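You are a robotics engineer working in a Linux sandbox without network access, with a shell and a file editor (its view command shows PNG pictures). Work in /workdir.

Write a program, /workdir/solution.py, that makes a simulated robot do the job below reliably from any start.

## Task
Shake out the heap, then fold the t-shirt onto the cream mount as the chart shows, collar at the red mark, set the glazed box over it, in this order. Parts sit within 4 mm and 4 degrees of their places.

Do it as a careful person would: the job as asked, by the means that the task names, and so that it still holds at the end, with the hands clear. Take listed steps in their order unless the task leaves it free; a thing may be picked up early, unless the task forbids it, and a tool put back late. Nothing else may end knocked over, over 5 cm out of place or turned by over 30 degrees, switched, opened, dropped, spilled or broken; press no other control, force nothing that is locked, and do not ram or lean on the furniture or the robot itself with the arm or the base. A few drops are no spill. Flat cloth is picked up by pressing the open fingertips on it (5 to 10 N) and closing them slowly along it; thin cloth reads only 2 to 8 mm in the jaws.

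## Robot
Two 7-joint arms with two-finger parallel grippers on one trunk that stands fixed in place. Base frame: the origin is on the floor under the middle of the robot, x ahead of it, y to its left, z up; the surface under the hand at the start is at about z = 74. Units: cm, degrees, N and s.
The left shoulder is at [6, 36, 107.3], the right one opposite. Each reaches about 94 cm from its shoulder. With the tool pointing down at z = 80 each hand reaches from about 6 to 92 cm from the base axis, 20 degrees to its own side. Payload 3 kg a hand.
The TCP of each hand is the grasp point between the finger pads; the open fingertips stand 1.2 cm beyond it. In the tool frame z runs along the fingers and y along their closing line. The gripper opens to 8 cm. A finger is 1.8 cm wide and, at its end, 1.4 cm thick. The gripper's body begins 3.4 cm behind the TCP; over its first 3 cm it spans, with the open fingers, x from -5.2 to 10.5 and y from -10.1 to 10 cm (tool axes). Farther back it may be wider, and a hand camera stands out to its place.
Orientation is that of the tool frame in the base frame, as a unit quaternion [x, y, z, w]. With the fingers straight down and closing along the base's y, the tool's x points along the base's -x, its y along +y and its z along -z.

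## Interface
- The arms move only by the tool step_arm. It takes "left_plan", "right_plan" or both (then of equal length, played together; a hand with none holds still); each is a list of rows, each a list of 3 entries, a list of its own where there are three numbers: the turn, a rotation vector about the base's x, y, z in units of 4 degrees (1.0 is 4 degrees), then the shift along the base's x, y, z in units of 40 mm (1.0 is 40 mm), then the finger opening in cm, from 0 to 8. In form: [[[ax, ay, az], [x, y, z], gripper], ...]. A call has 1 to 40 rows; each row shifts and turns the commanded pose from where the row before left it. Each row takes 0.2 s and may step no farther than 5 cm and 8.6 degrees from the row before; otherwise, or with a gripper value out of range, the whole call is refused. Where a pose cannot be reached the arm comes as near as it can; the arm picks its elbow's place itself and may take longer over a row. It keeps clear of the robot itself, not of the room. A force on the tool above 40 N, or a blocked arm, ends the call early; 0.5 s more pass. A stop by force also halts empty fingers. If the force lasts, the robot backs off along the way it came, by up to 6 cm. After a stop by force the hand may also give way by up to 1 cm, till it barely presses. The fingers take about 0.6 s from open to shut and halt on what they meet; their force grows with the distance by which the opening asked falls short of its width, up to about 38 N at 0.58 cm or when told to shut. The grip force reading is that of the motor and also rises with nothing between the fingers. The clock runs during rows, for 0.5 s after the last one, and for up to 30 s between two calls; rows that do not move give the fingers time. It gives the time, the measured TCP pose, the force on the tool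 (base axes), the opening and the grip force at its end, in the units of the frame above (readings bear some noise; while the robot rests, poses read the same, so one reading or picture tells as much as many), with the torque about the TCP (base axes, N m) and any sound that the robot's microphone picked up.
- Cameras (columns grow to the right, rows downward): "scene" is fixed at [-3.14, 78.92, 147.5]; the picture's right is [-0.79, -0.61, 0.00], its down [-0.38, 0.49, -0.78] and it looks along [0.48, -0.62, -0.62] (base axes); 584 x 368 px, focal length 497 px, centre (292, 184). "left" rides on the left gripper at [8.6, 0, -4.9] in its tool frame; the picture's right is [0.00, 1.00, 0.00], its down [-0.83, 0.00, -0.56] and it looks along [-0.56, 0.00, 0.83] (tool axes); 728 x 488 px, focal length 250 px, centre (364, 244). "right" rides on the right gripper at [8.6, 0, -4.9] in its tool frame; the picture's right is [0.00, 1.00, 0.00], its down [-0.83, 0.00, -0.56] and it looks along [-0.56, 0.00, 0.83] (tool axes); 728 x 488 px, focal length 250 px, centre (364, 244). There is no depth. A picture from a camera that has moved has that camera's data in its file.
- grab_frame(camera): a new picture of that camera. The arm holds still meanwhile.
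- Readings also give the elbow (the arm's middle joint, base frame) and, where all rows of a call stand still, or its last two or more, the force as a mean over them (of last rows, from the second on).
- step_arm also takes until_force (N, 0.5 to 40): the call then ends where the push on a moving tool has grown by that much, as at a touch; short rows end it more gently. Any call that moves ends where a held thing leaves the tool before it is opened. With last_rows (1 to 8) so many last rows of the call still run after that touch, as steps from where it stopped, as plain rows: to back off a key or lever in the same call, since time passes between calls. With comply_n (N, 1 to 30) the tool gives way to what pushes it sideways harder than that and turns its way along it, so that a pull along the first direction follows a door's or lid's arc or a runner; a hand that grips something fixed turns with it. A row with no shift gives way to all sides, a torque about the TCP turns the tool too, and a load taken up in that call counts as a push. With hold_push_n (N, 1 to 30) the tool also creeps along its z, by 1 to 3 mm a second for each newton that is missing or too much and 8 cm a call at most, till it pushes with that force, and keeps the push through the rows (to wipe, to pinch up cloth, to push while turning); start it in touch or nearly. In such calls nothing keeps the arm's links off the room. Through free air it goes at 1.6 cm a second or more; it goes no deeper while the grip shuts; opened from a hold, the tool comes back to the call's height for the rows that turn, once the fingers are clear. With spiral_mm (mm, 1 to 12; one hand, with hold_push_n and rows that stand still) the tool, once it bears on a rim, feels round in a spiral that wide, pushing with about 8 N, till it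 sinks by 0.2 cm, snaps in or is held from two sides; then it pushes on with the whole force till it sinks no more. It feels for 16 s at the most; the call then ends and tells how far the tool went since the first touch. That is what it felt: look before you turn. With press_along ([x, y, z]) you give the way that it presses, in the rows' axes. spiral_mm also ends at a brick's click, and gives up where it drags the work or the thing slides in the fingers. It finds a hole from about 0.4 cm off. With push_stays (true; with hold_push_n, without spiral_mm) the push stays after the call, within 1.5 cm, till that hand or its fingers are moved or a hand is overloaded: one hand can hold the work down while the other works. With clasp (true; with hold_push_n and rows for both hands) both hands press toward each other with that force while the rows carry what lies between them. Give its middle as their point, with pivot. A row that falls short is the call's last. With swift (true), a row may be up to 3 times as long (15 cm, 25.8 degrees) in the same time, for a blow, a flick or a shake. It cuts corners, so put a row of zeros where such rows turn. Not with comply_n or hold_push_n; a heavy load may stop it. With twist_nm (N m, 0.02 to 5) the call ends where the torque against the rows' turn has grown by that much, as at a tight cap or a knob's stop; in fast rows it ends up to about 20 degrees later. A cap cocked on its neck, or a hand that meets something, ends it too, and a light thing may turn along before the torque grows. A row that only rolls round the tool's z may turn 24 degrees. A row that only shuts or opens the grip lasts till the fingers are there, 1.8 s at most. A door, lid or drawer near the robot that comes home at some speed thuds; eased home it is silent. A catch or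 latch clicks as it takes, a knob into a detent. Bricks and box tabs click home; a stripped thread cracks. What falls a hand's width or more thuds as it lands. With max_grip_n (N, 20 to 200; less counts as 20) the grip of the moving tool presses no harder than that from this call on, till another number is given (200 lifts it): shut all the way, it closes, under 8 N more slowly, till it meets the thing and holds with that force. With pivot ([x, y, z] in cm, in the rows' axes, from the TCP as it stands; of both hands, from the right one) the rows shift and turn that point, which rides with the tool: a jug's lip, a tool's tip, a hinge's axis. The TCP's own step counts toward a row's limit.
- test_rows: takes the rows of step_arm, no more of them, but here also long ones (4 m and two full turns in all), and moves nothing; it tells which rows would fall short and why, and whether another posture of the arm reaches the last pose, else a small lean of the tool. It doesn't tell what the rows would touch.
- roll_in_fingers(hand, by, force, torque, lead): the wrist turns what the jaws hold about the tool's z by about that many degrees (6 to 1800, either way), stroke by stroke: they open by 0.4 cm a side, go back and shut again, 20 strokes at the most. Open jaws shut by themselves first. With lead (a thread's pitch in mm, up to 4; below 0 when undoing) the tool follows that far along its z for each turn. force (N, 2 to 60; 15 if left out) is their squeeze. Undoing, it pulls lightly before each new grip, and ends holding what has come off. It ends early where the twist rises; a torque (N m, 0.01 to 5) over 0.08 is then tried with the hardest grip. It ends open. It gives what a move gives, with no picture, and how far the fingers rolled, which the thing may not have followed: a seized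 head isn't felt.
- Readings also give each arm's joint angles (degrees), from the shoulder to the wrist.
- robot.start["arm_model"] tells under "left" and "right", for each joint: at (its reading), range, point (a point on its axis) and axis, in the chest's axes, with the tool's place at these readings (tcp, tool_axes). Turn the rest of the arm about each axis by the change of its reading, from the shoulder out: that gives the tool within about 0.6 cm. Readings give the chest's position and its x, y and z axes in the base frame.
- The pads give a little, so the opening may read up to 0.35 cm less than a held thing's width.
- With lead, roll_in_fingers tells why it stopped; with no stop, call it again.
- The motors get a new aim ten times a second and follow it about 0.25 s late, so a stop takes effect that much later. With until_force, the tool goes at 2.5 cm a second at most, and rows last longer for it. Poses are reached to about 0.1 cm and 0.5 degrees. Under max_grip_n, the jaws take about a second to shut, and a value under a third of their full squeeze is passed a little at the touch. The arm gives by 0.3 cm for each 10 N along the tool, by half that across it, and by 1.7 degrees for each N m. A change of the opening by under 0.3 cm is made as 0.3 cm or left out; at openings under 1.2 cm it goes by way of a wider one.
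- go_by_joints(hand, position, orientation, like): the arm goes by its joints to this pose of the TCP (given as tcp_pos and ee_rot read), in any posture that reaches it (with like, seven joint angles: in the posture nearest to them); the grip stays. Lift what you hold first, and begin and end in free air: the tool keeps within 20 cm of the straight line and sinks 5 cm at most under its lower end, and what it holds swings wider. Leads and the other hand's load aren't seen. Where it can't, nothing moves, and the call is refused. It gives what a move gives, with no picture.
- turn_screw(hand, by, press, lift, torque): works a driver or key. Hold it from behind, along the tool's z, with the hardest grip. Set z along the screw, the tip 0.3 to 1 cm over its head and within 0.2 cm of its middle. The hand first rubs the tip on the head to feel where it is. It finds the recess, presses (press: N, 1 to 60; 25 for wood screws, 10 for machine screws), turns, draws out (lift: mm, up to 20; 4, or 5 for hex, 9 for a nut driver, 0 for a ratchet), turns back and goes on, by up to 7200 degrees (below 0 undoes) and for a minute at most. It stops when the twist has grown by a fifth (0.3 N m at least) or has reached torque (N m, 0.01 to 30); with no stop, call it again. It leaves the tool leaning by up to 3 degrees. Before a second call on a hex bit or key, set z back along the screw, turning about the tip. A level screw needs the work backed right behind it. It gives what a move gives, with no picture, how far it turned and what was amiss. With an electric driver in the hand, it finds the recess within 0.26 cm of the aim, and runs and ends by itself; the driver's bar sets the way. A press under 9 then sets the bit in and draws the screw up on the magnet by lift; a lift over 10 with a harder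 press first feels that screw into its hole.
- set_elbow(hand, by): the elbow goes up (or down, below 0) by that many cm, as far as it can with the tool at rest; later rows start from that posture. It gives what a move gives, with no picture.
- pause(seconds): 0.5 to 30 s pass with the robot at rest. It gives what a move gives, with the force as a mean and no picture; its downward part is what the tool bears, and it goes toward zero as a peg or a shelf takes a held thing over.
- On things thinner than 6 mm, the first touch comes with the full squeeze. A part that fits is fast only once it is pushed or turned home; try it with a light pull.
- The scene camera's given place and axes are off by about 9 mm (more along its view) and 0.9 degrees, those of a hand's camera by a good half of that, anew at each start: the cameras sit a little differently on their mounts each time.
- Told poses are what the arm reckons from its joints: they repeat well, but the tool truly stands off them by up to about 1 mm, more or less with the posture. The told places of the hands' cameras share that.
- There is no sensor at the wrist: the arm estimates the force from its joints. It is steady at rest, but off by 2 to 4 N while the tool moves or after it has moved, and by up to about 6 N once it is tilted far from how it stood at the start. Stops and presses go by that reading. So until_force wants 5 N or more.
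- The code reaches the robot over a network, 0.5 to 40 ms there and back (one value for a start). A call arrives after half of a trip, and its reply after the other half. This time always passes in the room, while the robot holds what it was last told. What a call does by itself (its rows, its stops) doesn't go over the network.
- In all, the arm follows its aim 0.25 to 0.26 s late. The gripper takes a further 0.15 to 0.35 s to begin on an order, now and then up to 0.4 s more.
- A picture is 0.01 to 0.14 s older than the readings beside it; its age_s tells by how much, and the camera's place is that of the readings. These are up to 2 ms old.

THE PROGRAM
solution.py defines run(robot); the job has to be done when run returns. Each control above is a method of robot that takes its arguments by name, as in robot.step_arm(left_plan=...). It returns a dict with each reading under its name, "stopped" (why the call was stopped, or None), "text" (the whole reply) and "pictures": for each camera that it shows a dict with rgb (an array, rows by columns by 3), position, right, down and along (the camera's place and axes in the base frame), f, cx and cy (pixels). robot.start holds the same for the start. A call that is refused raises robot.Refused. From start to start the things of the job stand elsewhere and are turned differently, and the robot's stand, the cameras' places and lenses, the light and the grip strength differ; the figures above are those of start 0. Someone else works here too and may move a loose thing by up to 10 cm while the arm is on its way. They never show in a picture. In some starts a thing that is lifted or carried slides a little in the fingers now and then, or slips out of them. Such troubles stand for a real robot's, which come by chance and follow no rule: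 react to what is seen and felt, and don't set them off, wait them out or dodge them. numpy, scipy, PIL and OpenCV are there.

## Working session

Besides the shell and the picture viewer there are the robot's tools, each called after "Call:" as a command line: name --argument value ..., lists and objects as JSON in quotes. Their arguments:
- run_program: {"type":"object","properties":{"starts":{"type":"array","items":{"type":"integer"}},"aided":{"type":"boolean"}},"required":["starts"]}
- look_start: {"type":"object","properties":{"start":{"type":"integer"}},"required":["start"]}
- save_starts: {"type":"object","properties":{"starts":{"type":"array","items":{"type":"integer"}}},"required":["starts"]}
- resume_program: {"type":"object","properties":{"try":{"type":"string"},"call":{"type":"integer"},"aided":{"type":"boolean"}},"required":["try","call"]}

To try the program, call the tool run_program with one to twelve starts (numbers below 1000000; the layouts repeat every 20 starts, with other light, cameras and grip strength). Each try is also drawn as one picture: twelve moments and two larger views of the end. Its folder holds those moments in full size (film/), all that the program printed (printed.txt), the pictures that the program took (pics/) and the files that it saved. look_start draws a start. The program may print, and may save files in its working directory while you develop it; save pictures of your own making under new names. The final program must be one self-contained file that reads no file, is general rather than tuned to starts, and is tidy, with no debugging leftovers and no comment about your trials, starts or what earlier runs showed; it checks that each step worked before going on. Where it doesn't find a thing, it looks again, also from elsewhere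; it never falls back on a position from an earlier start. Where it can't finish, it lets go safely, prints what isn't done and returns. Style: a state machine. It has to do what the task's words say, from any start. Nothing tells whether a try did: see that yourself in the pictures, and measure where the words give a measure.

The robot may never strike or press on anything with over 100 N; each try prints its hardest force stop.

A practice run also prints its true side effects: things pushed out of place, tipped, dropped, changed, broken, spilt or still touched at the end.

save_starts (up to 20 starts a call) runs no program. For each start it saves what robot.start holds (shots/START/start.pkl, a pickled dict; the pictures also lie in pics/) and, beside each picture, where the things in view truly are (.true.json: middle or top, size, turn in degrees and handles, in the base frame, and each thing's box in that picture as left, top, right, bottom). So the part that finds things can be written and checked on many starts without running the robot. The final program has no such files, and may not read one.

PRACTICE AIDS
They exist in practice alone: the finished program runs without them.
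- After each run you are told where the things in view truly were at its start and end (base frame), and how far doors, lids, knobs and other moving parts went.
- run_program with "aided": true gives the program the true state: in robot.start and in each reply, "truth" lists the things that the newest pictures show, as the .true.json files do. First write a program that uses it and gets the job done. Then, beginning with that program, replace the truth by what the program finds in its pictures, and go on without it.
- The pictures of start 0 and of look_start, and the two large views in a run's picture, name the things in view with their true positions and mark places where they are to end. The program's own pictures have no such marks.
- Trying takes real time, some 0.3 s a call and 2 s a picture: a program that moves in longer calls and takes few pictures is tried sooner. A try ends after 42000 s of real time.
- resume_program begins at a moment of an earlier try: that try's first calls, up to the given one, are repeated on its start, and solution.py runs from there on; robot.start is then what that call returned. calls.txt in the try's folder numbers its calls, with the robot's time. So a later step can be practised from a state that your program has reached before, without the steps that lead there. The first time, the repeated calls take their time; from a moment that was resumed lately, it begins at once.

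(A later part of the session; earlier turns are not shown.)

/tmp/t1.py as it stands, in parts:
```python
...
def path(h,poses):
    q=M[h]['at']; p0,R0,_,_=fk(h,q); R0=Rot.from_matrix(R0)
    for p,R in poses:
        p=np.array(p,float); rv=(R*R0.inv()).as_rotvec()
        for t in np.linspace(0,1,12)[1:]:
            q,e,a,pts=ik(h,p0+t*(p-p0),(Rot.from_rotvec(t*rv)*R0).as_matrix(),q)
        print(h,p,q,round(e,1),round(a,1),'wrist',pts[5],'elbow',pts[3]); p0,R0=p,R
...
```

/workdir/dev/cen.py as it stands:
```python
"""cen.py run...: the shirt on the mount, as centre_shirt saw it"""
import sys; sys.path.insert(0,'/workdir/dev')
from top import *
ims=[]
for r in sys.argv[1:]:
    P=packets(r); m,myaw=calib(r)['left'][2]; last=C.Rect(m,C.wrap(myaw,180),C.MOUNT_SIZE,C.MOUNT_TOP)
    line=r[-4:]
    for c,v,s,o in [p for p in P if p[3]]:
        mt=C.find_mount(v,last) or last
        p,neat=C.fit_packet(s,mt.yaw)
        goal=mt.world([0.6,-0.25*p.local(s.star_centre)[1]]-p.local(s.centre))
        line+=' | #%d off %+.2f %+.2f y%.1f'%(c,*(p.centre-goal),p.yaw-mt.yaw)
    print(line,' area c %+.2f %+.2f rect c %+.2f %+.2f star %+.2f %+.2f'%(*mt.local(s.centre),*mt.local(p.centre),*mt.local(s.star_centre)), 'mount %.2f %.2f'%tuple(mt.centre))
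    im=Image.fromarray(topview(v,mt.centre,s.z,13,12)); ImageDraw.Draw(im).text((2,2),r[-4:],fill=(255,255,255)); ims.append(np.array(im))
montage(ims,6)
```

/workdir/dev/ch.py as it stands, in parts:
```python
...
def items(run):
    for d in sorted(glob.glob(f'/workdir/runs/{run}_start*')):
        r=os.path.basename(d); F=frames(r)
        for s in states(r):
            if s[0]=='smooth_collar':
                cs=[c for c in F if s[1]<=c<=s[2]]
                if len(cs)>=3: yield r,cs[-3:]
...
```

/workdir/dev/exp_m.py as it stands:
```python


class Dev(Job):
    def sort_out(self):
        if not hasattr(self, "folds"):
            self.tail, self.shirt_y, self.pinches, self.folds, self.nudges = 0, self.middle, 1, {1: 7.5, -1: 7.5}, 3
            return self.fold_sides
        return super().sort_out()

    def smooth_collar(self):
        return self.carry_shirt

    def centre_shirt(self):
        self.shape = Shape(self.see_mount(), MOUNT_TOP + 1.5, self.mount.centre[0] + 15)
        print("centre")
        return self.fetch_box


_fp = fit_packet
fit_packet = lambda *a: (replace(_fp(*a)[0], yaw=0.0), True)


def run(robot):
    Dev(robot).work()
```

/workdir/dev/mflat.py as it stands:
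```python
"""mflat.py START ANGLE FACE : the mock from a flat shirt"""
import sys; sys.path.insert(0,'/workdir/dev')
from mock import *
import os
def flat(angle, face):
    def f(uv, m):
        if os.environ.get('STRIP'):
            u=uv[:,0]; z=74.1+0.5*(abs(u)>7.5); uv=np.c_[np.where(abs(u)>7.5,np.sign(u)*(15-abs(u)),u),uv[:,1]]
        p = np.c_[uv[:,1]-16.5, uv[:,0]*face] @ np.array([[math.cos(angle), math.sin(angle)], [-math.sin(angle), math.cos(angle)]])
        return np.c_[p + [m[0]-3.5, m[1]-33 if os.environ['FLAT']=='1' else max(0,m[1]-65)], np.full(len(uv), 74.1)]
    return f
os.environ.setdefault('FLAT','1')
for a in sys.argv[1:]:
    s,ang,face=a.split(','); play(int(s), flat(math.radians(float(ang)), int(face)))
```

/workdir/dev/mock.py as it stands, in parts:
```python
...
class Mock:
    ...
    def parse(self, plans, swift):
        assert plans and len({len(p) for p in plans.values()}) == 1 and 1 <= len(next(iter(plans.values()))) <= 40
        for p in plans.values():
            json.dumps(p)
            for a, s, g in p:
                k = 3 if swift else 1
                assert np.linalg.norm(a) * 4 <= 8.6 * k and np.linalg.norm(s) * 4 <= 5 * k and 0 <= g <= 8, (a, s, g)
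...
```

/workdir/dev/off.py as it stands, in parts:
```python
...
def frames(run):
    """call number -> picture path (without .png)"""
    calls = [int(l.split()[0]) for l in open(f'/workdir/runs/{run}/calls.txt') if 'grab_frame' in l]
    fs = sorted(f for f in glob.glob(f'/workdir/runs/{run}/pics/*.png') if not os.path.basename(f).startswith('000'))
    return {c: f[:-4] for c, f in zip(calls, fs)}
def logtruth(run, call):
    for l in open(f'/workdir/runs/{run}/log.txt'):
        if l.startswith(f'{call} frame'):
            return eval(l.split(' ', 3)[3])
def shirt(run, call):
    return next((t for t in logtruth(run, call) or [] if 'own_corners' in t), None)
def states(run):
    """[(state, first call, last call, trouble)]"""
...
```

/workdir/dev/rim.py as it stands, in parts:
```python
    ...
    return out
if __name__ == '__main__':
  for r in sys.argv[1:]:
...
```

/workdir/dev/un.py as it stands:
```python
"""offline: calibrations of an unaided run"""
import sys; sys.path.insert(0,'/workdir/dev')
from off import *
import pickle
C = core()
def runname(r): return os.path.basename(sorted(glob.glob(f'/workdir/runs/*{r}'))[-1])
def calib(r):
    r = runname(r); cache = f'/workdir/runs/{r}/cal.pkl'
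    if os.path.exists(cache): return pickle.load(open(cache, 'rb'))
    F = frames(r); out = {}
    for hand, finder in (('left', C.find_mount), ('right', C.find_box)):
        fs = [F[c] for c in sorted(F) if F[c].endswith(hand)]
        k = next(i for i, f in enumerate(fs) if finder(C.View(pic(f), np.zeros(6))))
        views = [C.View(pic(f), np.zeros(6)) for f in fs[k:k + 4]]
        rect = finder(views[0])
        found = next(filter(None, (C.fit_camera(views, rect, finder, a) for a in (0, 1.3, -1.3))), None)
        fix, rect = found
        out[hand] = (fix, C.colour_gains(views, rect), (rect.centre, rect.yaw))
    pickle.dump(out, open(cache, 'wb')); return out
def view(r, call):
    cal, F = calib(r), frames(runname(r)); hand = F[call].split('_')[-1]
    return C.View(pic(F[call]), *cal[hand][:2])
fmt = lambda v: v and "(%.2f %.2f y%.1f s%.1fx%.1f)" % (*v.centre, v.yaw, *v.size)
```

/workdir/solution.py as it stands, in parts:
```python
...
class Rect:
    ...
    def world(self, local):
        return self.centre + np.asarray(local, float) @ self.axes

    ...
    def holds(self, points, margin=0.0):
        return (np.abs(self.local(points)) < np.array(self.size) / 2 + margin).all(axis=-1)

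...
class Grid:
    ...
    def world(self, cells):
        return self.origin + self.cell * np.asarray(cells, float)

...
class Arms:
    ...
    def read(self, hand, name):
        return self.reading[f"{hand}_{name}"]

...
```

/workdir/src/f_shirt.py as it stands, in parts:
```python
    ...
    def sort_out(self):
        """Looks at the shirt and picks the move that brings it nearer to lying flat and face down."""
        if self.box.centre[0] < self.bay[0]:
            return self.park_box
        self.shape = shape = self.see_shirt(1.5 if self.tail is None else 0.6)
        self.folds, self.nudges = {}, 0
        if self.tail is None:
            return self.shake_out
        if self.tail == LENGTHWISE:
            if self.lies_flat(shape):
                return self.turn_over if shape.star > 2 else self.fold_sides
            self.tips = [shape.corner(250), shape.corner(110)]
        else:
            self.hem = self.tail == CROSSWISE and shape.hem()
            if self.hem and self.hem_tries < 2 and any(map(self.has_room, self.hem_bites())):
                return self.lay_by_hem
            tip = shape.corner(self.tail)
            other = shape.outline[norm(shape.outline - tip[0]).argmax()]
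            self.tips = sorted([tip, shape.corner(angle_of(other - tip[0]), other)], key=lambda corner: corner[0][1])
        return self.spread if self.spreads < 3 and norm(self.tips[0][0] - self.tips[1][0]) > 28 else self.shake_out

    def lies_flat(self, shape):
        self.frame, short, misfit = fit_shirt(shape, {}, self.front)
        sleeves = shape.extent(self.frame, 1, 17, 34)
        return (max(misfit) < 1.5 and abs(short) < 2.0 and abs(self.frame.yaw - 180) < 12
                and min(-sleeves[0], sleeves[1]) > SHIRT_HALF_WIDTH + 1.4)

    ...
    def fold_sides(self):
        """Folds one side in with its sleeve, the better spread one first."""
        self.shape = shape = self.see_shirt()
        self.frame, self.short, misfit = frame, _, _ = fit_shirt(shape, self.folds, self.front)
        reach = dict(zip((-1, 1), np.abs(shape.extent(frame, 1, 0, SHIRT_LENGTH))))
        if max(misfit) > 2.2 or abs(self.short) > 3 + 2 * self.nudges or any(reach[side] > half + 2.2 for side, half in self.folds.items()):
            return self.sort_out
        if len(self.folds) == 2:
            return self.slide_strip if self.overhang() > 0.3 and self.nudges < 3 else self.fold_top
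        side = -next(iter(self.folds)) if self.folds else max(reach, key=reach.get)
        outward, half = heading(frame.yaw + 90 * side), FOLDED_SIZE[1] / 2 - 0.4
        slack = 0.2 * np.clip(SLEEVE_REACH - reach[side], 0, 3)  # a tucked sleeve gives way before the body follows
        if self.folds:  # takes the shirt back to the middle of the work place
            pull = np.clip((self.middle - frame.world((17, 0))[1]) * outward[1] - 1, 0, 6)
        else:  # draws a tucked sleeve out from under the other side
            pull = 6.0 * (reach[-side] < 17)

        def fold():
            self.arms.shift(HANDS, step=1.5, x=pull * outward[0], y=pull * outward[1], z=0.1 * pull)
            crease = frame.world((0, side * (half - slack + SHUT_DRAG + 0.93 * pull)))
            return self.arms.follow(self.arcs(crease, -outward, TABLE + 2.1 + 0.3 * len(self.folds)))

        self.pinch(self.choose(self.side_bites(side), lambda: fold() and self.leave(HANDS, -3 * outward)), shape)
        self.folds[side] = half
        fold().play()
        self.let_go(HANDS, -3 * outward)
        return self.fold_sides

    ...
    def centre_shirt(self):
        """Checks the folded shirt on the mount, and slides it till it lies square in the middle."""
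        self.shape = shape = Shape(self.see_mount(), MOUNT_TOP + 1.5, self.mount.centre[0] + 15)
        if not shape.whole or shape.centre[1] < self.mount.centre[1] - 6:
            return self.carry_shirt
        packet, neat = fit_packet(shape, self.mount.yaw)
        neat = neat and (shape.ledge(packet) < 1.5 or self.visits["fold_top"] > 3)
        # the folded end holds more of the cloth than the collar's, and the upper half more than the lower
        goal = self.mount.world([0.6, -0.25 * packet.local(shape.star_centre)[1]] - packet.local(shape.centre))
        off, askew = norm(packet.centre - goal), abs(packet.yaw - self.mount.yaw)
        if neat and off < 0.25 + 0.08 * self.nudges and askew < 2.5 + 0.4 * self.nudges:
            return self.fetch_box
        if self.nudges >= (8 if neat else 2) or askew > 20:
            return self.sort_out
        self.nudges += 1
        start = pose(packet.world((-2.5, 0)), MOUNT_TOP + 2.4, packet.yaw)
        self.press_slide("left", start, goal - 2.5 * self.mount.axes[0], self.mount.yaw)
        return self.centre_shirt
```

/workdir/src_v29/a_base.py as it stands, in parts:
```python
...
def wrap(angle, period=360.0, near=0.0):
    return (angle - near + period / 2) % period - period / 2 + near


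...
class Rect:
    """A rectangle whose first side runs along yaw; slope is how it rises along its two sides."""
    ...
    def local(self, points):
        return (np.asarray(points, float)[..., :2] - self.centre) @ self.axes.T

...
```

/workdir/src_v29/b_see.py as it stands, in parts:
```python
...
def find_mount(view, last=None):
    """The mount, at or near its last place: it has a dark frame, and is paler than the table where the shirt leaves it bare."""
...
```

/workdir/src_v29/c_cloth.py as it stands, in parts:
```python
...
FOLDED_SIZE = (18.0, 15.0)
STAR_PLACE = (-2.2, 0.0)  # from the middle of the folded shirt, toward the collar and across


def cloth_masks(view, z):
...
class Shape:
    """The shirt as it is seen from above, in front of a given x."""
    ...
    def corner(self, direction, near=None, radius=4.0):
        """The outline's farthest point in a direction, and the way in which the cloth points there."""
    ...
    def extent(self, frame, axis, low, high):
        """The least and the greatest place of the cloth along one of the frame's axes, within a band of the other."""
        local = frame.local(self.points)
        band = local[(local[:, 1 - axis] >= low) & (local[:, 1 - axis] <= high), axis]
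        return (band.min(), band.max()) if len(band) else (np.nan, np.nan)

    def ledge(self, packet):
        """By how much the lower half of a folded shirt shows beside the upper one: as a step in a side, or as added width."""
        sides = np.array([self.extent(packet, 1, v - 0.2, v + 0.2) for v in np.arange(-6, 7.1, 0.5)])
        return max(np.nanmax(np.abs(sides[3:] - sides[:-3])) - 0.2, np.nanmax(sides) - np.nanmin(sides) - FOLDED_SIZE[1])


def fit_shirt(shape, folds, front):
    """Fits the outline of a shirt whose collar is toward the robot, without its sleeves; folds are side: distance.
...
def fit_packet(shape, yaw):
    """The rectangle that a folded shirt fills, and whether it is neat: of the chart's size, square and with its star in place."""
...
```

```bash
cd /workdir/dev; cat > reg.py <<'E'
import sys; sys.path.insert(0,'/workdir/dev')
from un import *
from multiprocessing import Pool
def one(r):
    out=[]
    try:
        S=states(r); F=frames(r); cal=calib(r); m,myaw=cal['left'][2]; last=C.Rect(m,C.wrap(myaw,180),C.MOUNT_SIZE,C.MOUNT_TOP); fold=0
        for st,a,b,tr in S:
            if st=='fold_top': fold+=1
            if st!='centre_shirt': continue
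            c=min([c for c in F if a<=c<=b],default=None)
            if not c: continue
            v=view(r,c); mt=C.find_mount(v,last); T=logtruth(r,c); t=shirt(r,c)
            tm=next((x for x in T if 'own_corners' not in x and abs(x['centre'][2]-75)<0.15),None)
            if not (mt and t and tm): continue
            s=C.Shape(v,C.MOUNT_TOP+1.5,mt.centre[0]+15)
            if not s.whole: continue
            p,neat=C.fit_packet(s,mt.yaw)
            if not neat or s.ledge(p)>1.7: continue
            true=p.local(mt.centre+np.subtract(t['centre'],tm['centre'])[:2]); L=p.local(s.points)
            mid=lambda lo,hi: np.mean(s.extent(p,1,lo,hi))
            out.append(dict(r=r,fold=fold,c=c,true=true,area=p.local(s.centre),star=p.local(s.star_centre),size=p.size,A=s.area,lo=np.percentile(L,2,axis=0),hi=np.percentile(L,98,axis=0),mids=[mid(-7,-4),mid(-2,2),mid(3,6)],
              corners=p.local(mt.centre+np.subtract(t['own_corners']+[t['neck']],tm['centre'])[:,:2]), mterr=mt.centre-tm['centre'][:2]))
    except Exception as e: print(r,repr(e))
    return out
if __name__=='__main__':
    rs=[os.path.basename(os.path.dirname(f)) for n in ('022','024','028','030') for f in sorted(glob.glob(f'/workdir/runs/{n}_*/log.txt'))]
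    D=sum(Pool(4).map(one,rs),[]); pickle.dump(D,open('reg.pkl','wb')); print(len(D),len({(d['r'],d['fold']) for d in D}))
E
nproc; time python3 reg.py
```

```text
2
022_start830 StopIteration()
022_start848 StopIteration()
022_start873 StopIteration()
024_start907 StopIteration()
024_start915 StopIteration()
024_start916 StopIteration()
29 13
real	0m15.058s
user	0m27.263s
sys	0m0.684s
```

```bash
cd /workdir/dev; python3 - <<'E'
import pickle, numpy as np, collections
D=pickle.load(open('reg.pkl','rb')); G=collections.defaultdict(list)
for d in D: G[d['r'],d['fold']].append(d)
R=[]
for k,g in G.items():
    M=lambda n: np.mean([d[n] for d in g],axis=0)
    t,a,s,sz,lo,hi,mi=M('true'),M('area'),M('star'),M('size'),M('lo'),M('hi'),M('mids')
    R.append([t[0],t[1],a[0],a[1],s[0],s[1],sz[0],sz[1],lo[0],*mi])
    print(k[0][-10:],k[1],len(g),'true %+.2f %+.2f area %+.2f %+.2f star %+.2f %+.2f size %.1f %.1f  t-area %+.2f %+.2f  t-crease %.2f mids'%(*t,*a,*s,*sz,*(t-a),t[0]+sz[0]/2),np.round(mi,2),'mterr',np.round(M('mterr'),2))
R=np.array(R)
print('x: area',np.mean(R[:,0]-R[:,2]),np.std(R[:,0]-R[:,2]),'rect',np.mean(R[:,0]),np.std(R[:,0]),'crease',np.mean(R[:,0]+R[:,6]/2),np.std(R[:,0]+R[:,6]/2),'lo',np.std(R[:,0]-R[:,8]))
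for w in (0,.1,.25,.4,.5): print('y star',w,np.mean(R[:,1]-R[:,3]-w*R[:,5]).round(2),np.std(R[:,1]-R[:,3]-w*R[:,5]).round(2),'  x star',np.mean(R[:,0]-R[:,2]-w*(R[:,4]-R[:,2])).round(2),np.std(R[:,0]-R[:,2]-w*(R[:,4]-R[:,2])).round(2))
E
ls /workdir/runs/024_start907/pics | wc -l; ls /workdir/runs/024_start907/; df -h /workdir | tail -1
```

```text
_start1212 1 2 true -0.36 +0.05 area -0.10 -0.05 star -2.40 +0.25 size 16.4 14.9  t-area -0.26 +0.10  t-crease 7.83 mids [ 0.11  0.02 -0.04] mterr [0.03 0.  ]
_start1212 2 2 true -0.60 +0.36 area -0.19 +0.05 star -2.94 +1.05 size 16.6 15.3  t-area -0.42 +0.31  t-crease 7.71 mids [ 0.19 -0.05  0.03] mterr [0.03 0.02]
_start1213 1 3 true -0.82 +0.21 area -0.21 +0.04 star -2.73 -0.36 size 17.2 14.7  t-area -0.61 +0.17  t-crease 7.79 mids [-0.   -0.01  0.02] mterr [-0.07  0.14]
_start1214 1 5 true -0.68 +0.02 area -0.07 +0.02 star -2.00 +0.71 size 17.1 14.7  t-area -0.61 +0.00  t-crease 7.89 mids [0.02 0.   0.02] mterr [ 0.01 -0.02]
_start1215 1 1 true -0.62 +0.33 area -0.04 -0.17 star -2.23 +0.36 size 16.9 14.4  t-area -0.58 +0.50  t-crease 7.85 mids [ 0.   0.  -0.2] mterr [-0.05  0.03]
_start1216 1 1 true -0.86 -0.01 area -0.17 -0.00 star -2.82 +0.41 size 16.9 14.3  t-area -0.69 -0.01  t-crease 7.59 mids [ 0.09 -0.09  0.02] mterr [-0.03 -0.01]
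_start1218 1 2 true -0.82 +0.09 area -0.33 +0.04 star -1.87 +0.64 size 17.5 14.4  t-area -0.49 +0.04  t-crease 7.91 mids [ 0.06 -0.07  0.05] mterr [-0.    0.04]
_start1218 3 3 true -0.77 +0.05 area -0.17 +0.04 star -2.11 +0.73 size 17.4 14.5  t-area -0.60 +0.01  t-crease 7.95 mids [-0.03 -0.03 -0.01] mterr [0.03 0.07]
_start1219 1 2 true -1.03 +0.10 area -0.34 +0.00 star -3.13 +1.45 size 17.1 14.9  t-area -0.69 +0.10  t-crease 7.50 mids [ 0.07 -0.15  0.11] mterr [-0.09 -0.05]
_start1221 1 2 true -0.89 +0.41 area -0.11 -0.04 star -1.20 -0.69 size 17.7 13.9  t-area -0.77 +0.46  t-crease 7.96 mids [-0.09  0.22  0.06] mterr [0.02 0.09]
_start1221 2 1 true -1.08 +0.46 area -0.42 +0.05 star -2.15 +0.29 size 17.4 13.4  t-area -0.66 +0.41  t-crease 7.60 mids [0. 0. 0.] mterr [-0.    0.06]
_start1222 1 2 true -0.73 -0.07 area -0.21 -0.07 star -2.69 +0.63 size 16.8 15.1  t-area -0.52 -0.00  t-crease 7.69 mids [ 0.07 -0.02  0.04] mterr [-0.04 -0.03]
_start1223 1 3 true -0.91 +0.22 area -0.27 +0.02 star -2.77 +0.41 size 16.7 14.5  t-area -0.64 +0.20  t-crease 7.45 mids [-0.01 -0.05  0.01] mterr [0.04 0.07]
x: area -0.5811024392497294 0.12841612043734826 rect -0.7838739007933737 0.18320755169215186 crease 7.746661568935281 0.16527566901798116 lo 0.16920381857759573
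y star 0 0.18 0.18   x star -0.58 0.13
y star 0.1 0.13 0.21   x star -0.36 0.15
y star 0.25 0.06 0.26   x star -0.03 0.2
y star 0.4 -0.0 0.33   x star 0.29 0.26
y star 0.5 -0.05 0.37   x star 0.51 0.3
0
calls.txt
film.png
log.txt
printed.txt
solution.py
/dev/vda        252G  5.2G   76G   7% /ls: cannot access '/workdir/runs/024_start907/pics': No such file or directory
```

```bash
cd /workdir; cp solution.py /tmp/sol_keep.py; cat > /tmp/dbg.py <<'E'

_st = Shape.strayed
def _s(self, m, v):
    r = _st(self, m, v); print("strayed %.2f" % r); return r
Shape.strayed = _s
E
cat src/*.py dev/exp_m.py /tmp/dbg.py > solution.py; (cd dev; STRIP=1 FLAT=2 timeout 400 python3 mflat.py 3,180,1 2>&1 | tail -25 | cut -c1-200); cp /tmp/sol_keep.py solution.py; cat src/*.py | diff - solution.py && echo restored
```

```text
      MOCK 52 left hits table/wall [44.9  8.8 75.3]
centre
strayed 5.40
centre
strayed 5.41
centre
strayed 5.41
centre
strayed 5.40
centre
strayed 5.41
centre
strayed 5.41
centre
strayed 5.41
centre
strayed 5.40
centre
strayed 5.41
centre
strayed 5.40
centre
Not done: the box is not set over the shirt.
== mock 3 sim 148 s, awake 20 s, real 16 s, calls 125 [41.54, -4.97, 77.62] -90.0 [44.  58.5 75. ]
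restored
```

```bash
cd /workdir/dev; cat > lays.py <<'E'
import sys; sys.path.insert(0,'/workdir/dev')
from un import *
for r,cs in (('032_start1079',(96,124,152,180,208,302,318,346,374,402,546)),('032_start1077',(111,139,168,193,387,405)),('032_start1074',(111,127,155,183,211)),('032_start1072',(90,118,134))):
    m=calib(r)['left'][2][0]; F=frames(runname(r))
    for c in cs:
        c=min(F,key=lambda k:abs(k-c)); s=C.Shape(view(r,c),74.6,m[0]+16); f,short,mis=C.fit_shirt(s,{},m[0]-21)
        print(r[-4:],c,'short %.1f'%short,'mis',np.round(mis,1),'yaw %.0f'%f.yaw,'area %.0f'%s.area,'sleeves',np.round(s.extent(f,1,17,34),1))
E
python3 lays.py
```

```text
1079 96 short 4.2 mis [2.5 0.9 0.2] yaw 181 area 758 sleeves [-17.5  17.2]
1079 124 short 6.2 mis [1.3 0.4 0.4] yaw 179 area 699 sleeves [-15.   17.2]
1079 152 short 8.7 mis [0.8 0.5 0.3] yaw 180 area 631 sleeves [-15.8  15.4]
1079 180 short 14.2 mis [2.6 0.5 0.4] yaw 180 area 507 sleeves [-17.2  12. ]
1079 208 short 20.4 mis [1.8 1.8 1.1] yaw 188 area 345 sleeves [-16.6 -16. ]
1079 302 short 1.4 mis [0.8 0.5 0.3] yaw 180 area 829 sleeves [-17.2  18.1]
1079 318 short 3.9 mis [1.  0.5 0.8] yaw 178 area 782 sleeves [-18.5  18.5]
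1079 346 short 8.0 mis [1.2 0.8 0.2] yaw 184 area 671 sleeves [-16.2  15.8]
1079 374 short 33.1 mis [1.3 0.7 0.3] yaw 184 area 547 sleeves [-16.5  15.3]
1079 402 short 19.8 mis [1.6 1.8 0.5] yaw 182 area 387 sleeves [nan nan]
1079 546 short 0.5 mis [0.5 0.7 0.4] yaw 183 area 845 sleeves [-17.5  16.6]
1077 111 short 3.1 mis [0.6 0.6 0.2] yaw 179 area 785 sleeves [-16.7  16. ]
1077 139 short 3.0 mis [0.8 0.4 0.3] yaw 179 area 778 sleeves [-15.1  17.1]
1077 166 short 3.0 mis [0.7 0.6 0.3] yaw 177 area 811 sleeves [-16.9  19.9]
1077 193 short -0.4 mis [1.1 0.4 0.5] yaw 182 area 825 sleeves [-15.3  15.6]
1077 387 short 0.2 mis [0.4 0.5 0.4] yaw 178 area 912 sleeves [-19.3  20.4]
1077 405 short 0.7 mis [0.6 0.7 0.5] yaw 173 area 925 sleeves [-20.2  20.6]
1074 111 short 0.0 mis [0.3 0.5 0.3] yaw 182 area 881 sleeves [-17.9  18.9]
1074 127 short 3.4 mis [2.3 0.6 0.2] yaw 172 area 820 sleeves [-18.2  19.4]
1074 155 short 2.9 mis [0.4 0.8 0.3] yaw 181 area 863 sleeves [-20.1  20.1]
1074 183 short 2.2 mis [0.8 0.6 0.2] yaw 181 area 787 sleeves [-16.8  17.2]
1074 211 short -0.3 mis [0.5 0.7 0.2] yaw 182 area 919 sleeves [-20.3  19. ]
1072 90 short 2.6 mis [0.5 0.7 0.4] yaw 180 area 796 sleeves [-16.8  19.4]
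1072 118 short 0.7 mis [0.7 0.6 0.3] yaw 177 area 813 sleeves [-17.1  15.1]
1072 134 short 0.1 mis [0.4 0.6 0.4] yaw 170 area 924 sleeves [-19.4  20.1]
```

```bash
cd /workdir; cat > /tmp/dbg.py <<'E'

_st = Shape.strayed
def _s(self, m, v):
    print("shape on the mount", np.percentile(m.local(self.points), [2, 98], axis=0).round(1).tolist(), "share on it %.2f" % m.holds(self.points).mean(), "strayed %.2f" % _st(self, m, v)); return 0
Shape.strayed = _s
E
cat src/*.py dev/exp_m.py /tmp/dbg.py > solution.py; (cd dev; STRIP=1 FLAT=2 timeout 400 python3 mflat.py 3,180,1 2>&1 | tail -6 | cut -c1-200); cp /tmp/sol_keep.py solution.py; cat src/*.py | diff - solution.py && echo restored
```

```text
shape on the mount [[-5.8, -14.7], [8.2, 8.3]] share on it 0.81 strayed 5.40
centre
shape on the mount [[-5.6, -14.7], [8.4, 8.1]] share on it 0.81 strayed 5.41
shape on the mount [[-5.6, -14.7], [8.4, 8.1]] share on it 0.81 strayed 6.21
Done: the folded shirt lies on the mount, under the box.
== mock 3 sim 197 s, awake 23 s, real 11 s, calls 120 [44.04, 58.68, 78.53] -90.1 [44.  58.5 75. ]
restored
```

```bash
cd /workdir; python3 - <<'E'
import re
def sub(f,a,b):
    s=open(f).read(); assert s.count(a)==1,(f,a); open(f,'w').write(s.replace(a,b))
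f='src/f_shirt.py'
sub(f,"""        # the folded end holds more of the cloth than the collar's, and the upper half more than the lower
        goal = self.mount.world([0.6, -0.25 * packet.local(shape.star_centre)[1]] - packet.local(shape.centre))
""","""        goal = self.mount.world(-packet.local(shape.centre) - CLOTH_MIDDLE)
""")
sub(f,"off < 0.25 + 0.08 * self.nudges","off < 0.15 + 0.04 * self.nudges")
sub(f,"""            self.tips = [shape.corner(250), shape.corner(110)]
""","""            if self.short > 5:  # the collar's end is tucked in, and would go in deeper when hung from the sleeves
                return self.shake_out
            self.tips = [shape.corner(250), shape.corner(110)]
""")
sub(f,"""        self.frame, short, misfit = fit_shirt(shape, {}, self.front)
""","""        self.frame, self.short, misfit = fit_shirt(shape, {}, self.front)
""")
sub(f,"max(misfit) < 1.5 and abs(short) < 2.0","max(misfit) < 1.5 and abs(self.short) < 2.0")
sub('src/c_cloth.py',"""toward the collar and across
""","""toward the collar and across
CLOTH_MIDDLE = (-0.55, 0.12)  # likewise, of all its layers from that of its outline
""")
E
cat src/*.py > solution.py; python3 -m pyflakes solution.py; diff <(cat src_v29/*.py) solution.py; awk 'length>140' solution.py | wc -l; grep -n "star_centre" solution.py
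```

```text
328a329
> CLOTH_MIDDLE = (-0.55, 0.12)  # likewise, of all its layers from that of its outline
932a934,935
>             if self.short > 5:  # the collar's end is tucked in, and would go in deeper when hung from the sleeves
>                 return self.shake_out
944c947
<         self.frame, short, misfit = fit_shirt(shape, {}, self.front)
---
>         self.frame, self.short, misfit = fit_shirt(shape, {}, self.front)
946c949
<         return (max(misfit) < 1.5 and abs(short) < 2.0 and abs(self.frame.yaw - 180) < 12
---
>         return (max(misfit) < 1.5 and abs(self.short) < 2.0 and abs(self.frame.yaw - 180) < 12
1215,1216c1218
<         # the folded end holds more of the cloth than the collar's, and the upper half more than the lower
<         goal = self.mount.world([0.6, -0.25 * packet.local(shape.star_centre)[1]] - packet.local(shape.centre))
---
>         goal = self.mount.world(-packet.local(shape.centre) - CLOTH_MIDDLE)
1218c1220
<         if neat and off < 0.25 + 0.08 * self.nudges and askew < 2.5 + 0.4 * self.nudges:
---
>         if neat and off < 0.15 + 0.04 * self.nudges and askew < 2.5 + 0.4 * self.nudges:
0
356:            self.star_centre = FINE.points[largest(star & self.mask)].mean(axis=0) if self.star else self.centre
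475:    return rect, sized and square and shape.star > 5 and norm(rect.local(shape.star_centre) - STAR_PLACE) < 2
python3.13: No module named pyflakes
```

```bash
cd /workdir; sed -i 's/# likewise, of all its layers from that of its outline/# the middle of all its layers, from that of its outline/' src/c_cloth.py; cat src/*.py > solution.py; python3 -c "import ast;ast.parse(open('solution.py').read())"; cp -r src src_v30; grep -n "CLOTH_MIDDLE" solution.py
```

```text
329:CLOTH_MIDDLE = (-0.55, 0.12)  # the middle of all its layers, from that of its outline
1218:        goal = self.mount.world(-packet.local(shape.centre) - CLOTH_MIDDLE)
```

Call:
run_program --starts '[1084,1085,1086,1087,1088,1089,1090,1091,1092,1093,1094,1095]'

```text
start 1084: the program ran to its end; ended at 438 s after 213 calls; force stops 0; side effects: none; picture: runs/033_start1084/film.png
truly, at the start (base frame, cm): baby t-shirt middle [45.0, 25.0, 77.1], its own corners (two of the hem, then the upper outer ends) [[41.8, 22.7, 74.1], [40.0, 29.7, 74.1], [41.1, 31.1, 74.1], [51.4, 20.1, 74.1]], the middle of its top edge [45.3, 29.2, 77.8], 21% lying open; glazed box middle [43.8, -4.2, 77.5], turned 78.0 degrees; cream mount middle [44.0, 58.5, 75.0], turned -90.0 degrees; folding chart middle [71.5, 23.9, 87.3], turned -87.0 degrees; box frame back middle [44.0, 58.5, 74.4], turned -90.0 degrees
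truly, at the end (base frame, cm): baby t-shirt middle [43.9, 58.4, 76.7], its own corners (two of the hem, then the upper outer ends) [[48.0, 59.9, 76.2], [47.8, 56.4, 76.5], [47.6, 62.4, 77.2], [47.1, 53.4, 76.7]], the middle of its top edge [53.5, 58.1, 76.1], 28% lying open; glazed box middle [43.9, 58.7, 78.4], turned 90.0 degrees; cream mount middle [44.0, 58.5, 75.0], turned -90.0 degrees; box frame back middle [44.0, 58.5, 74.4], turned -90.0 degrees; card tray middle [70.2, 64.9, 76.7], turned 91.0 degrees; folding chart middle [71.5, 23.9, 87.3], turned -87.0 degrees
fetch_box: the box is no longer where it was seen
Done: the folded shirt lies on the mount, under the box.

start 1085: the program ran to its end; ended at 396 s after 193 calls; force stops 0; side effects: none; picture: runs/033_start1085/film.png
truly, at the start (base frame, cm): baby t-shirt middle [44.9, 26.0, 77.2], its own corners (two of the hem, then the upper outer ends) [[49.8, 29.2, 74.2], [45.7, 28.4, 74.2], [36.9, 31.4, 74.5], [48.1, 17.3, 74.1]], the middle of its top edge [36.6, 21.4, 75.0], 24% lying open; glazed box middle [43.0, -12.3, 77.5], turned 70.0 degrees; folding chart middle [71.6, 24.3, 87.3], turned -86.0 degrees; cream mount middle [44.0, 58.5, 75.0], turned -90.0 degrees; box frame back middle [44.0, 58.5, 74.4], turned -90.0 degrees
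truly, at the end (base frame, cm): baby t-shirt middle [44.0, 58.4, 76.8], its own corners (two of the hem, then the upper outer ends) [[49.3, 60.2, 76.5], [48.2, 56.9, 76.2], [46.3, 62.1, 76.8], [47.3, 58.4, 76.0]], the middle of its top edge [52.6, 57.7, 75.7], 26% lying open; glazed box middle [44.0, 58.6, 78.4], turned 90.0 degrees; cream mount middle [44.0, 58.6, 75.0], turned -90.0 degrees; box frame back middle [44.1, 58.5, 74.4], turned -90.0 degrees; card tray middle [70.7, 69.5, 76.7], turned 91.0 degrees; folding chart middle [71.6, 24.3, 87.3], turned -86.0 degrees
shake_out: the cloth is not between the fingers
Done: the folded shirt lies on the mount, under the box.

start 1086: the program ran to its end; ended at 469 s after 223 calls; force stops 0; side effects: none; picture: runs/033_start1086/film.png
truly, at the start (base frame, cm): baby t-shirt middle [45.1, 24.0, 77.2], its own corners (two of the hem, then the upper outer ends) [[40.2, 20.8, 74.2], [44.3, 21.6, 74.2], [53.1, 18.6, 74.5], [41.9, 32.7, 74.1]], the middle of its top edge [53.4, 28.6, 75.0], 24% lying open; glazed box middle [42.6, -6.3, 77.5], turned 58.0 degrees; cream mount middle [44.0, 58.5, 75.0], turned -90.0 degrees; box frame back middle [44.0, 58.5, 74.4], turned -90.0 degrees; folding chart middle [72.5, 24.9, 87.3], turned -90.0 degrees
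truly, at the end (base frame, cm): baby t-shirt middle [43.7, 58.1, 76.7], its own corners (two of the hem, then the upper outer ends) [[48.1, 59.6, 76.3], [49.0, 55.8, 76.6], [47.3, 61.9, 76.8], [45.3, 54.4, 77.3]], the middle of its top edge [53.2, 59.3, 75.8], 29% lying open; glazed box middle [43.9, 58.7, 78.4], turned 90.0 degrees; cream mount middle [43.9, 58.5, 75.0], turned -90.0 degrees; box frame back middle [44.0, 58.5, 74.4], turned -90.0 degrees; card tray middle [69.7, 63.6, 76.7], turned 90.0 degrees; folding chart middle [72.5, 24.9, 87.3], turned -90.0 degrees
park_box: the box is no longer where it was seen
Done: the folded shirt lies on the mount, under the box.

start 1087: the program ran to its end; ended at 432 s after 206 calls; force stops 0; side effects: none; picture: runs/033_start1087/film.png
truly, at the start (base frame, cm): baby t-shirt middle [44.9, 26.0, 77.2], its own corners (two of the hem, then the upper outer ends) [[49.8, 29.3, 74.2], [45.7, 28.4, 74.2], [36.9, 31.5, 74.5], [48.1, 17.3, 74.1]], the middle of its top edge [36.6, 21.5, 75.0], 24% lying open; glazed box middle [42.6, -12.0, 77.5], turned 176.0 degrees; cream mount middle [44.0, 58.5, 75.0], turned -90.0 degrees; box frame back middle [44.0, 58.5, 74.4], turned -90.0 degrees; folding chart middle [66.0, 23.2, 87.3], turned -90.0 degrees
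truly, at the end (base frame, cm): baby t-shirt middle [43.9, 58.9, 76.7], its own corners (two of the hem, then the upper outer ends) [[50.1, 62.3, 76.4], [49.2, 56.8, 76.3], [47.3, 63.6, 77.1], [44.4, 62.3, 76.4]], the middle of its top edge [53.1, 59.3, 75.7], 27% lying open; glazed box middle [44.0, 58.6, 78.4], turned 90.0 degrees; cream mount middle [44.1, 58.6, 75.0], turned -90.0 degrees; box frame back middle [44.1, 58.6, 74.4], turned -90.0 degrees; folding chart middle [66.0, 23.2, 87.3], turned -90.0 degrees; card tray middle [73.1, 64.6, 76.7], turned 88.0 degrees
shake_out: the cloth is not between the fingers
Done: the folded shirt lies on the mount, under the box.

start 1088: the program ran to its end; ended at 895 s after 395 calls; force stops 0; side effects: none; picture: runs/033_start1088/film.png
truly, at the start (base frame, cm): baby t-shirt middle [55.0, 35.1, 77.1], its own corners (two of the hem, then the upper outer ends) [[58.2, 37.3, 74.1], [60.0, 30.4, 74.1], [58.9, 28.9, 74.1], [48.6, 39.9, 74.1]], the middle of its top edge [54.7, 30.8, 77.8], 21% lying open; glazed box middle [52.3, 9.5, 77.5], turned -157.0 degrees; cream mount middle [54.0, 68.5, 75.0], turned -90.0 degrees; box frame back middle [54.0, 68.5, 74.4], turned -90.0 degrees
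truly, at the end (base frame, cm): baby t-shirt middle [54.1, 68.4, 76.8], its own corners (two of the hem, then the upper outer ends) [[59.4, 70.8, 76.7], [58.8, 66.2, 76.1], [56.2, 71.2, 76.3], [57.6, 63.4, 77.2]], the middle of its top edge [63.1, 67.5, 76.0], 27% lying open; glazed box middle [54.0, 68.7, 78.4], turned 90.0 degrees; cream mount middle [54.0, 68.6, 75.0], turned -90.0 degrees; box frame back middle [54.0, 68.6, 74.4], turned -90.0 degrees; card tray middle [82.3, 73.7, 76.7], turned 83.0 degrees; folding chart middle [82.7, 35.9, 87.3], turned -91.0 degrees
Done: the folded shirt lies on the mount, under the box.

start 1089: the program ran to its end; ended at 462 s after 219 calls; force stops 0; side effects: none; picture: runs/033_start1089/film.png
truly, at the start (base frame, cm): baby t-shirt middle [50.1, 29.0, 77.2], its own corners (two of the hem, then the upper outer ends) [[45.2, 25.8, 74.2], [49.3, 26.6, 74.2], [58.1, 23.6, 74.5], [46.9, 37.8, 74.1]], the middle of its top edge [58.4, 33.6, 75.0], 24% lying open; glazed box middle [48.0, -4.4, 77.5], turned -14.0 degrees; cream mount middle [49.0, 63.5, 75.0], turned -90.0 degrees; box frame back middle [49.0, 63.5, 74.4], turned -90.0 degrees; folding chart middle [74.9, 23.9, 87.3], turned -92.0 degrees
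truly, at the end (base frame, cm): baby t-shirt middle [49.3, 63.7, 76.8], its own corners (two of the hem, then the upper outer ends) [[54.3, 66.5, 76.5], [53.9, 61.4, 76.5], [52.1, 68.2, 77.2], [52.0, 65.8, 76.2]], the middle of its top edge [57.9, 63.1, 75.7], 26% lying open; glazed box middle [49.0, 63.6, 78.4], turned -90.0 degrees; cream mount middle [49.0, 63.6, 75.0], turned -90.0 degrees; box frame back middle [49.0, 63.6, 74.4], turned -90.0 degrees; card tray middle [78.4, 64.8, 76.7], turned 93.0 degrees; folding chart middle [74.9, 23.9, 87.3], turned -92.0 degrees
Done: the folded shirt lies on the mount, under the box.

start 1090: the program ran to its end; ended at 436 s after 208 calls; force stops 0; side effects: none; picture: runs/033_start1090/film.png
truly, at the start (base frame, cm): baby t-shirt middle [44.9, 25.0, 77.1], its own corners (two of the hem, then the upper outer ends) [[41.8, 22.7, 74.1], [40.0, 29.7, 74.1], [41.0, 31.2, 74.1], [51.4, 20.1, 74.1]], the middle of its top edge [45.3, 29.3, 77.8], 21% lying open; glazed box middle [43.5, 1.8, 77.5], turned -12.0 degrees; folding chart middle [71.5, 23.4, 87.3], turned -94.0 degrees; cream mount middle [44.0, 58.5, 75.0], turned -90.0 degrees; box frame back middle [44.0, 58.5, 74.4], turned -90.0 degrees
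truly, at the end (base frame, cm): baby t-shirt middle [43.6, 58.6, 76.9], its own corners (two of the hem, then the upper outer ends) [[48.5, 58.2, 76.7], [48.2, 57.3, 76.2], [46.3, 60.8, 77.9], [44.2, 64.5, 76.4]], the middle of its top edge [52.7, 58.3, 75.9], 26% lying open; glazed box middle [43.9, 58.7, 78.4], turned -90.0 degrees; cream mount middle [44.0, 58.5, 75.0], turned -90.0 degrees; box frame back middle [44.0, 58.5, 74.4], turned -90.0 degrees; card tray middle [70.6, 66.8, 76.7], turned 91.0 degrees; folding chart middle [71.5, 23.4, 87.3], turned -94.0 degrees
Done: the folded shirt lies on the mount, under the box.

start 1091: the program ran to its end; ended at 477 s after 228 calls; force stops 0; side effects: none; picture: runs/033_start1091/film.png
truly, at the start (base frame, cm): baby t-shirt middle [45.1, 30.0, 77.1], its own corners (two of the hem, then the upper outer ends) [[48.2, 32.3, 74.1], [50.0, 25.3, 74.1], [48.9, 23.9, 74.1], [38.6, 34.9, 74.1]], the middle of its top edge [44.7, 25.8, 77.8], 21% lying open; glazed box middle [47.6, -3.9, 77.5], turned 178.0 degrees; cream mount middle [44.0, 63.5, 75.0], turned -90.0 degrees; box frame back middle [44.0, 63.5, 74.4], turned -90.0 degrees; folding chart middle [73.1, 28.3, 87.3], turned -90.0 degrees
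truly, at the end (base frame, cm): baby t-shirt middle [43.9, 63.7, 76.8], its own corners (two of the hem, then the upper outer ends) [[48.6, 66.1, 76.4], [47.8, 59.9, 76.6], [47.1, 67.3, 76.8], [48.9, 60.4, 76.3]], the middle of its top edge [53.1, 62.9, 75.9], 29% lying open; glazed box middle [44.1, 63.6, 78.4], turned 90.0 degrees; cream mount middle [44.1, 63.6, 75.0], turned -90.0 degrees; box frame back middle [44.1, 63.6, 74.4], turned -90.0 degrees; card tray middle [72.7, 70.8, 76.7], turned 84.0 degrees; folding chart middle [73.1, 28.3, 87.3], turned -90.0 degrees
fetch_box: the box is no longer where it was seen
Done: the folded shirt lies on the mount, under the box.

start 1092: the program ran to its end; ended at 483 s after 212 calls; force stops 0; side effects: none; picture: runs/033_start1092/film.png
truly, at the start (base frame, cm): baby t-shirt middle [50.1, 25.0, 77.1], its own corners (two of the hem, then the upper outer ends) [[53.2, 27.3, 74.1], [55.0, 20.3, 74.1], [53.9, 18.9, 74.1], [43.6, 29.9, 74.1]], the middle of its top edge [49.7, 20.8, 77.8], 21% lying open; glazed box middle [48.2, -10.9, 77.5], turned 93.0 degrees; folding chart middle [76.2, 19.3, 87.3], turned -87.0 degrees; cream mount middle [49.0, 58.5, 75.0], turned -90.0 degrees; box frame back middle [49.0, 58.5, 74.4], turned -90.0 degrees
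truly, at the end (base frame, cm): baby t-shirt middle [49.0, 58.6, 76.7], its own corners (two of the hem, then the upper outer ends) [[55.5, 61.9, 76.4], [54.4, 56.2, 76.4], [51.2, 61.4, 76.8], [49.6, 58.9, 76.4]], the middle of its top edge [58.1, 59.3, 75.7], 28% lying open; glazed box middle [49.0, 58.6, 78.4], turned 90.0 degrees; cream mount middle [49.0, 58.5, 75.0], turned -90.0 degrees; box frame back middle [49.0, 58.5, 74.4], turned -90.0 degrees; card tray middle [77.1, 58.7, 76.7], turned 87.0 degrees; folding chart middle [76.2, 19.3, 87.3], turned -87.0 degrees
Done: the folded shirt lies on the mount, under the box.

start 1093: the program ran to its end; ended at 451 s after 212 calls; force stops 0; side effects: none; picture: runs/033_start1093/film.png
truly, at the start (base frame, cm): baby t-shirt middle [54.9, 26.0, 77.2], its own corners (two of the hem, then the upper outer ends) [[59.8, 29.2, 74.2], [55.7, 28.4, 74.2], [46.9, 31.4, 74.5], [58.1, 17.3, 74.1]], the middle of its top edge [46.6, 21.4, 75.0], 24% lying open; glazed box middle [53.2, -1.1, 77.5], turned 67.0 degrees; cream mount middle [54.0, 58.5, 75.0], turned -90.0 degrees; box frame back middle [54.0, 58.5, 74.4], turned -90.0 degrees
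truly, at the end (base frame, cm): baby t-shirt middle [54.4, 58.3, 76.9], its own corners (two of the hem, then the upper outer ends) [[60.2, 59.5, 76.4], [60.0, 54.9, 76.5], [56.1, 60.6, 77.2], [57.7, 58.5, 76.0]], the middle of its top edge [62.5, 58.7, 75.7], 26% lying open; glazed box middle [53.8, 58.7, 78.4], turned 89.0 degrees; cream mount middle [53.9, 58.6, 75.0], turned -91.0 degrees; box frame back middle [53.9, 58.5, 74.4], turned -90.0 degrees; card tray middle [81.8, 59.4, 76.7], turned 89.0 degrees; folding chart middle [81.9, 22.3, 87.3], turned -86.0 degrees
fetch_box: the box is no longer where it was seen
Done: the folded shirt lies on the mount, under the box.

start 1094: the program ran to its end; ended at 559 s after 265 calls; force stops 0; side effects: none; picture: runs/033_start1094/film.png
truly, at the start (base frame, cm): baby t-shirt middle [50.0, 30.0, 77.1], its own corners (two of the hem, then the upper outer ends) [[46.8, 27.7, 74.1], [45.0, 34.7, 74.1], [46.1, 36.1, 74.1], [56.4, 25.1, 74.1]], the middle of its top edge [50.3, 34.2, 77.8], 21% lying open; glazed box middle [50.3, 1.8, 77.5], turned -5.0 degrees; cream mount middle [49.0, 63.5, 75.0], turned -90.0 degrees; box frame back middle [49.0, 63.5, 74.4], turned -90.0 degrees; folding chart middle [75.3, 31.3, 87.3], turned -94.0 degrees
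truly, at the end (base frame, cm): baby t-shirt middle [49.1, 63.5, 76.6], its own corners (two of the hem, then the upper outer ends) [[54.7, 67.3, 76.4], [54.9, 61.2, 76.3], [51.8, 67.9, 77.1], [51.6, 59.0, 76.4]], the middle of its top edge [58.5, 63.1, 75.7], 29% lying open; glazed box middle [49.0, 63.6, 78.4], turned -90.0 degrees; cream mount middle [49.1, 63.5, 75.0], turned -90.0 degrees; box frame back middle [49.0, 63.5, 74.4], turned -90.0 degrees; folding chart middle [75.3, 31.3, 87.3], turned -94.0 degrees; card tray middle [76.5, 72.1, 76.7], turned 89.0 degrees
set_box: stopped in row 26 (left hand): the held thing left the tool; the commanded pose is now the measured one
Done: the folded shirt lies on the mount, under the box.

start 1095: the program ran to its end; ended at 1388 s after 606 calls; force stops 0; side effects: none; picture: runs/033_start1095/film.png
truly, at the start (base frame, cm): baby t-shirt middle [45.0, 25.0, 77.1], its own corners (two of the hem, then the upper outer ends) [[41.8, 22.7, 74.1], [40.0, 29.7, 74.1], [41.1, 31.1, 74.1], [51.4, 20.1, 74.1]], the middle of its top edge [45.3, 29.2, 77.8], 21% lying open; glazed box middle [46.9, -6.5, 77.5], turned -98.0 degrees; cream mount middle [44.0, 58.5, 75.0], turned -90.0 degrees; box frame back middle [44.0, 58.5, 74.4], turned -90.0 degrees; folding chart middle [73.5, 25.0, 87.3], turned -90.0 degrees; card tray middle [71.0, 68.9, 76.7], turned 91.0 degrees
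truly, at the end (base frame, cm): baby t-shirt middle [43.9, 58.6, 76.7], its own corners (two of the hem, then the upper outer ends) [[49.6, 61.1, 76.4], [48.9, 57.7, 76.1], [47.0, 63.3, 77.3], [46.1, 53.1, 76.5]], the middle of its top edge [53.4, 58.9, 75.9], 28% lying open; glazed box middle [44.0, 58.6, 78.4], turned -90.0 degrees; cream mount middle [44.0, 58.4, 75.0], turned -90.0 degrees; box frame back middle [44.0, 58.3, 74.4], turned -90.0 degrees; card tray middle [71.0, 68.9, 76.7], turned 91.0 degrees; folding chart middle [73.5, 25.0, 87.3], turned -90.0 degrees
carry_shirt: not all layers of the folded shirt are between the fingers
Done: the folded shirt lies on the mount, under the box.
```

```bash
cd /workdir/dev
cat > true033.py <<'E'
TRUE={1084:(-.1,-.1),1085:(0,-.2),1086:(-.2,-.4),1087:(-.2,.3),1088:(.1,-.2),1089:(.3,.1),1090:(-.4,.1),1091:(-.2,.1),1092:(0,.1),1093:(.5,-.3),1094:(0,0),1095:(-.1,.2),1074:(0,0),1075:(.2,-.5),1076:(.3,.5)}
E
sed -i 's/goal=mt.world(.*/goal=mt.world(-p.local(s.centre)-C.CLOTH_MIDDLE)/' cen.py; python3 cen.py $(seq 1084 1095)
```

```text
1084 | #171 off -0.24 +0.17 y-3.1 | #176 off -0.00 -0.05 y0.1 | #193 off +0.00 -0.05 y0.1  area c +0.55 -0.17 rect c +0.68 -0.23 star -1.07 +0.47 mount 43.97 58.58
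1085 | #157 off +0.14 +0.46 y3.7 | #162 off -0.09 -0.10 y0.6 | #172 off -0.11 -0.10 y0.6  area c +0.44 -0.22 rect c +0.67 -0.16 star -1.76 -0.10 mount 44.01 58.55
1086 | #183 off +0.35 -0.90 y0.2 | #188 off +0.14 -0.37 y-2.1 | #193 off +0.01 -0.21 y-2.1 | #203 off +0.01 -0.20 y-2.5  area c +0.56 -0.32 rect c +0.52 -0.30 star -1.15 +0.80 mount 44.06 58.58
1087 | #171 off +0.04 -0.31 y0.2 | #176 off -0.01 +0.10 y0.1 | #186 off -0.03 +0.10 y0.2  area c +0.52 -0.02 rect c +0.66 -0.05 star -1.77 +0.67 mount 44.02 58.55
1088 | #365 off -0.01 -0.05 y-1.0 | #375 off -0.04 -0.07 y-1.4  area c +0.51 -0.18 rect c +0.59 -0.12 star -1.57 +0.83 mount 54.00 68.54
1089 | #184 off -0.11 -0.43 y0.1 | #189 off +0.05 +0.03 y-1.7 | #199 off +0.06 +0.04 y-2.0  area c +0.61 -0.06 rect c +0.91 -0.05 star -0.79 +0.44 mount 49.09 63.50
1090 | #172 off -0.40 -0.40 y-3.3 | #177 off -0.12 -0.01 y-2.4 | #187 off -0.11 -0.00 y-2.3  area c +0.44 -0.12 rect c +0.59 -0.18 star -2.26 +0.51 mount 44.06 58.48
1091 | #186 off -0.18 -0.00 y0.1 | #191 off -0.17 +0.03 y0.1 | #208 off -0.16 +0.04 y0.1  area c +0.39 -0.08 rect c +0.40 -0.01 star -1.53 -0.08 mount 44.03 63.51
1092 | #177 off +0.07 +0.25 y0.1 | #182 off +0.03 +0.16 y-0.6 | #192 off +0.02 +0.17 y-0.5  area c +0.57 +0.05 rect c +0.88 +0.05 star -1.87 +0.07 mount 49.09 58.47
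1093 | #170 off -0.70 -0.51 y-3.8 | #175 off +0.11 -0.10 y0.7 | #192 off +0.11 -0.09 y0.7  area c +0.66 -0.21 rect c +0.82 -0.28 star -2.05 +0.58 mount 53.96 58.45
1094 | #200 off +0.02 -0.01 y-1.0 | #210 off +0.03 -0.02 y-1.0 | #241 off +0.07 +0.01 y-1.4 | #245 off +0.08 +0.01 y-1.6  area c +0.63 -0.10 rect c +0.85 -0.11 star -2.04 -0.43 mount 48.99 63.47
1095 | #178 off -0.45 +0.13 y-8.6 | #183 off +0.06 -0.17 y-3.0 | #188 off +0.07 -0.12 y-2.3 | #377 off -0.06 +0.26 y-2.9 | #382 off -0.07 +0.18 y-0.5 | #387 off -0.03 +0.13 y-0.8 | #570 off +0.15 +0.20 y-2.4 | #575 off -0.07 +0.16 y-0.8 | #585 off -0.06 +0.18 y-1.1  area c +0.49 +0.06 rect c +0.67 +0.04 star -1.24 +0.74 mount 44.06 58.40
```

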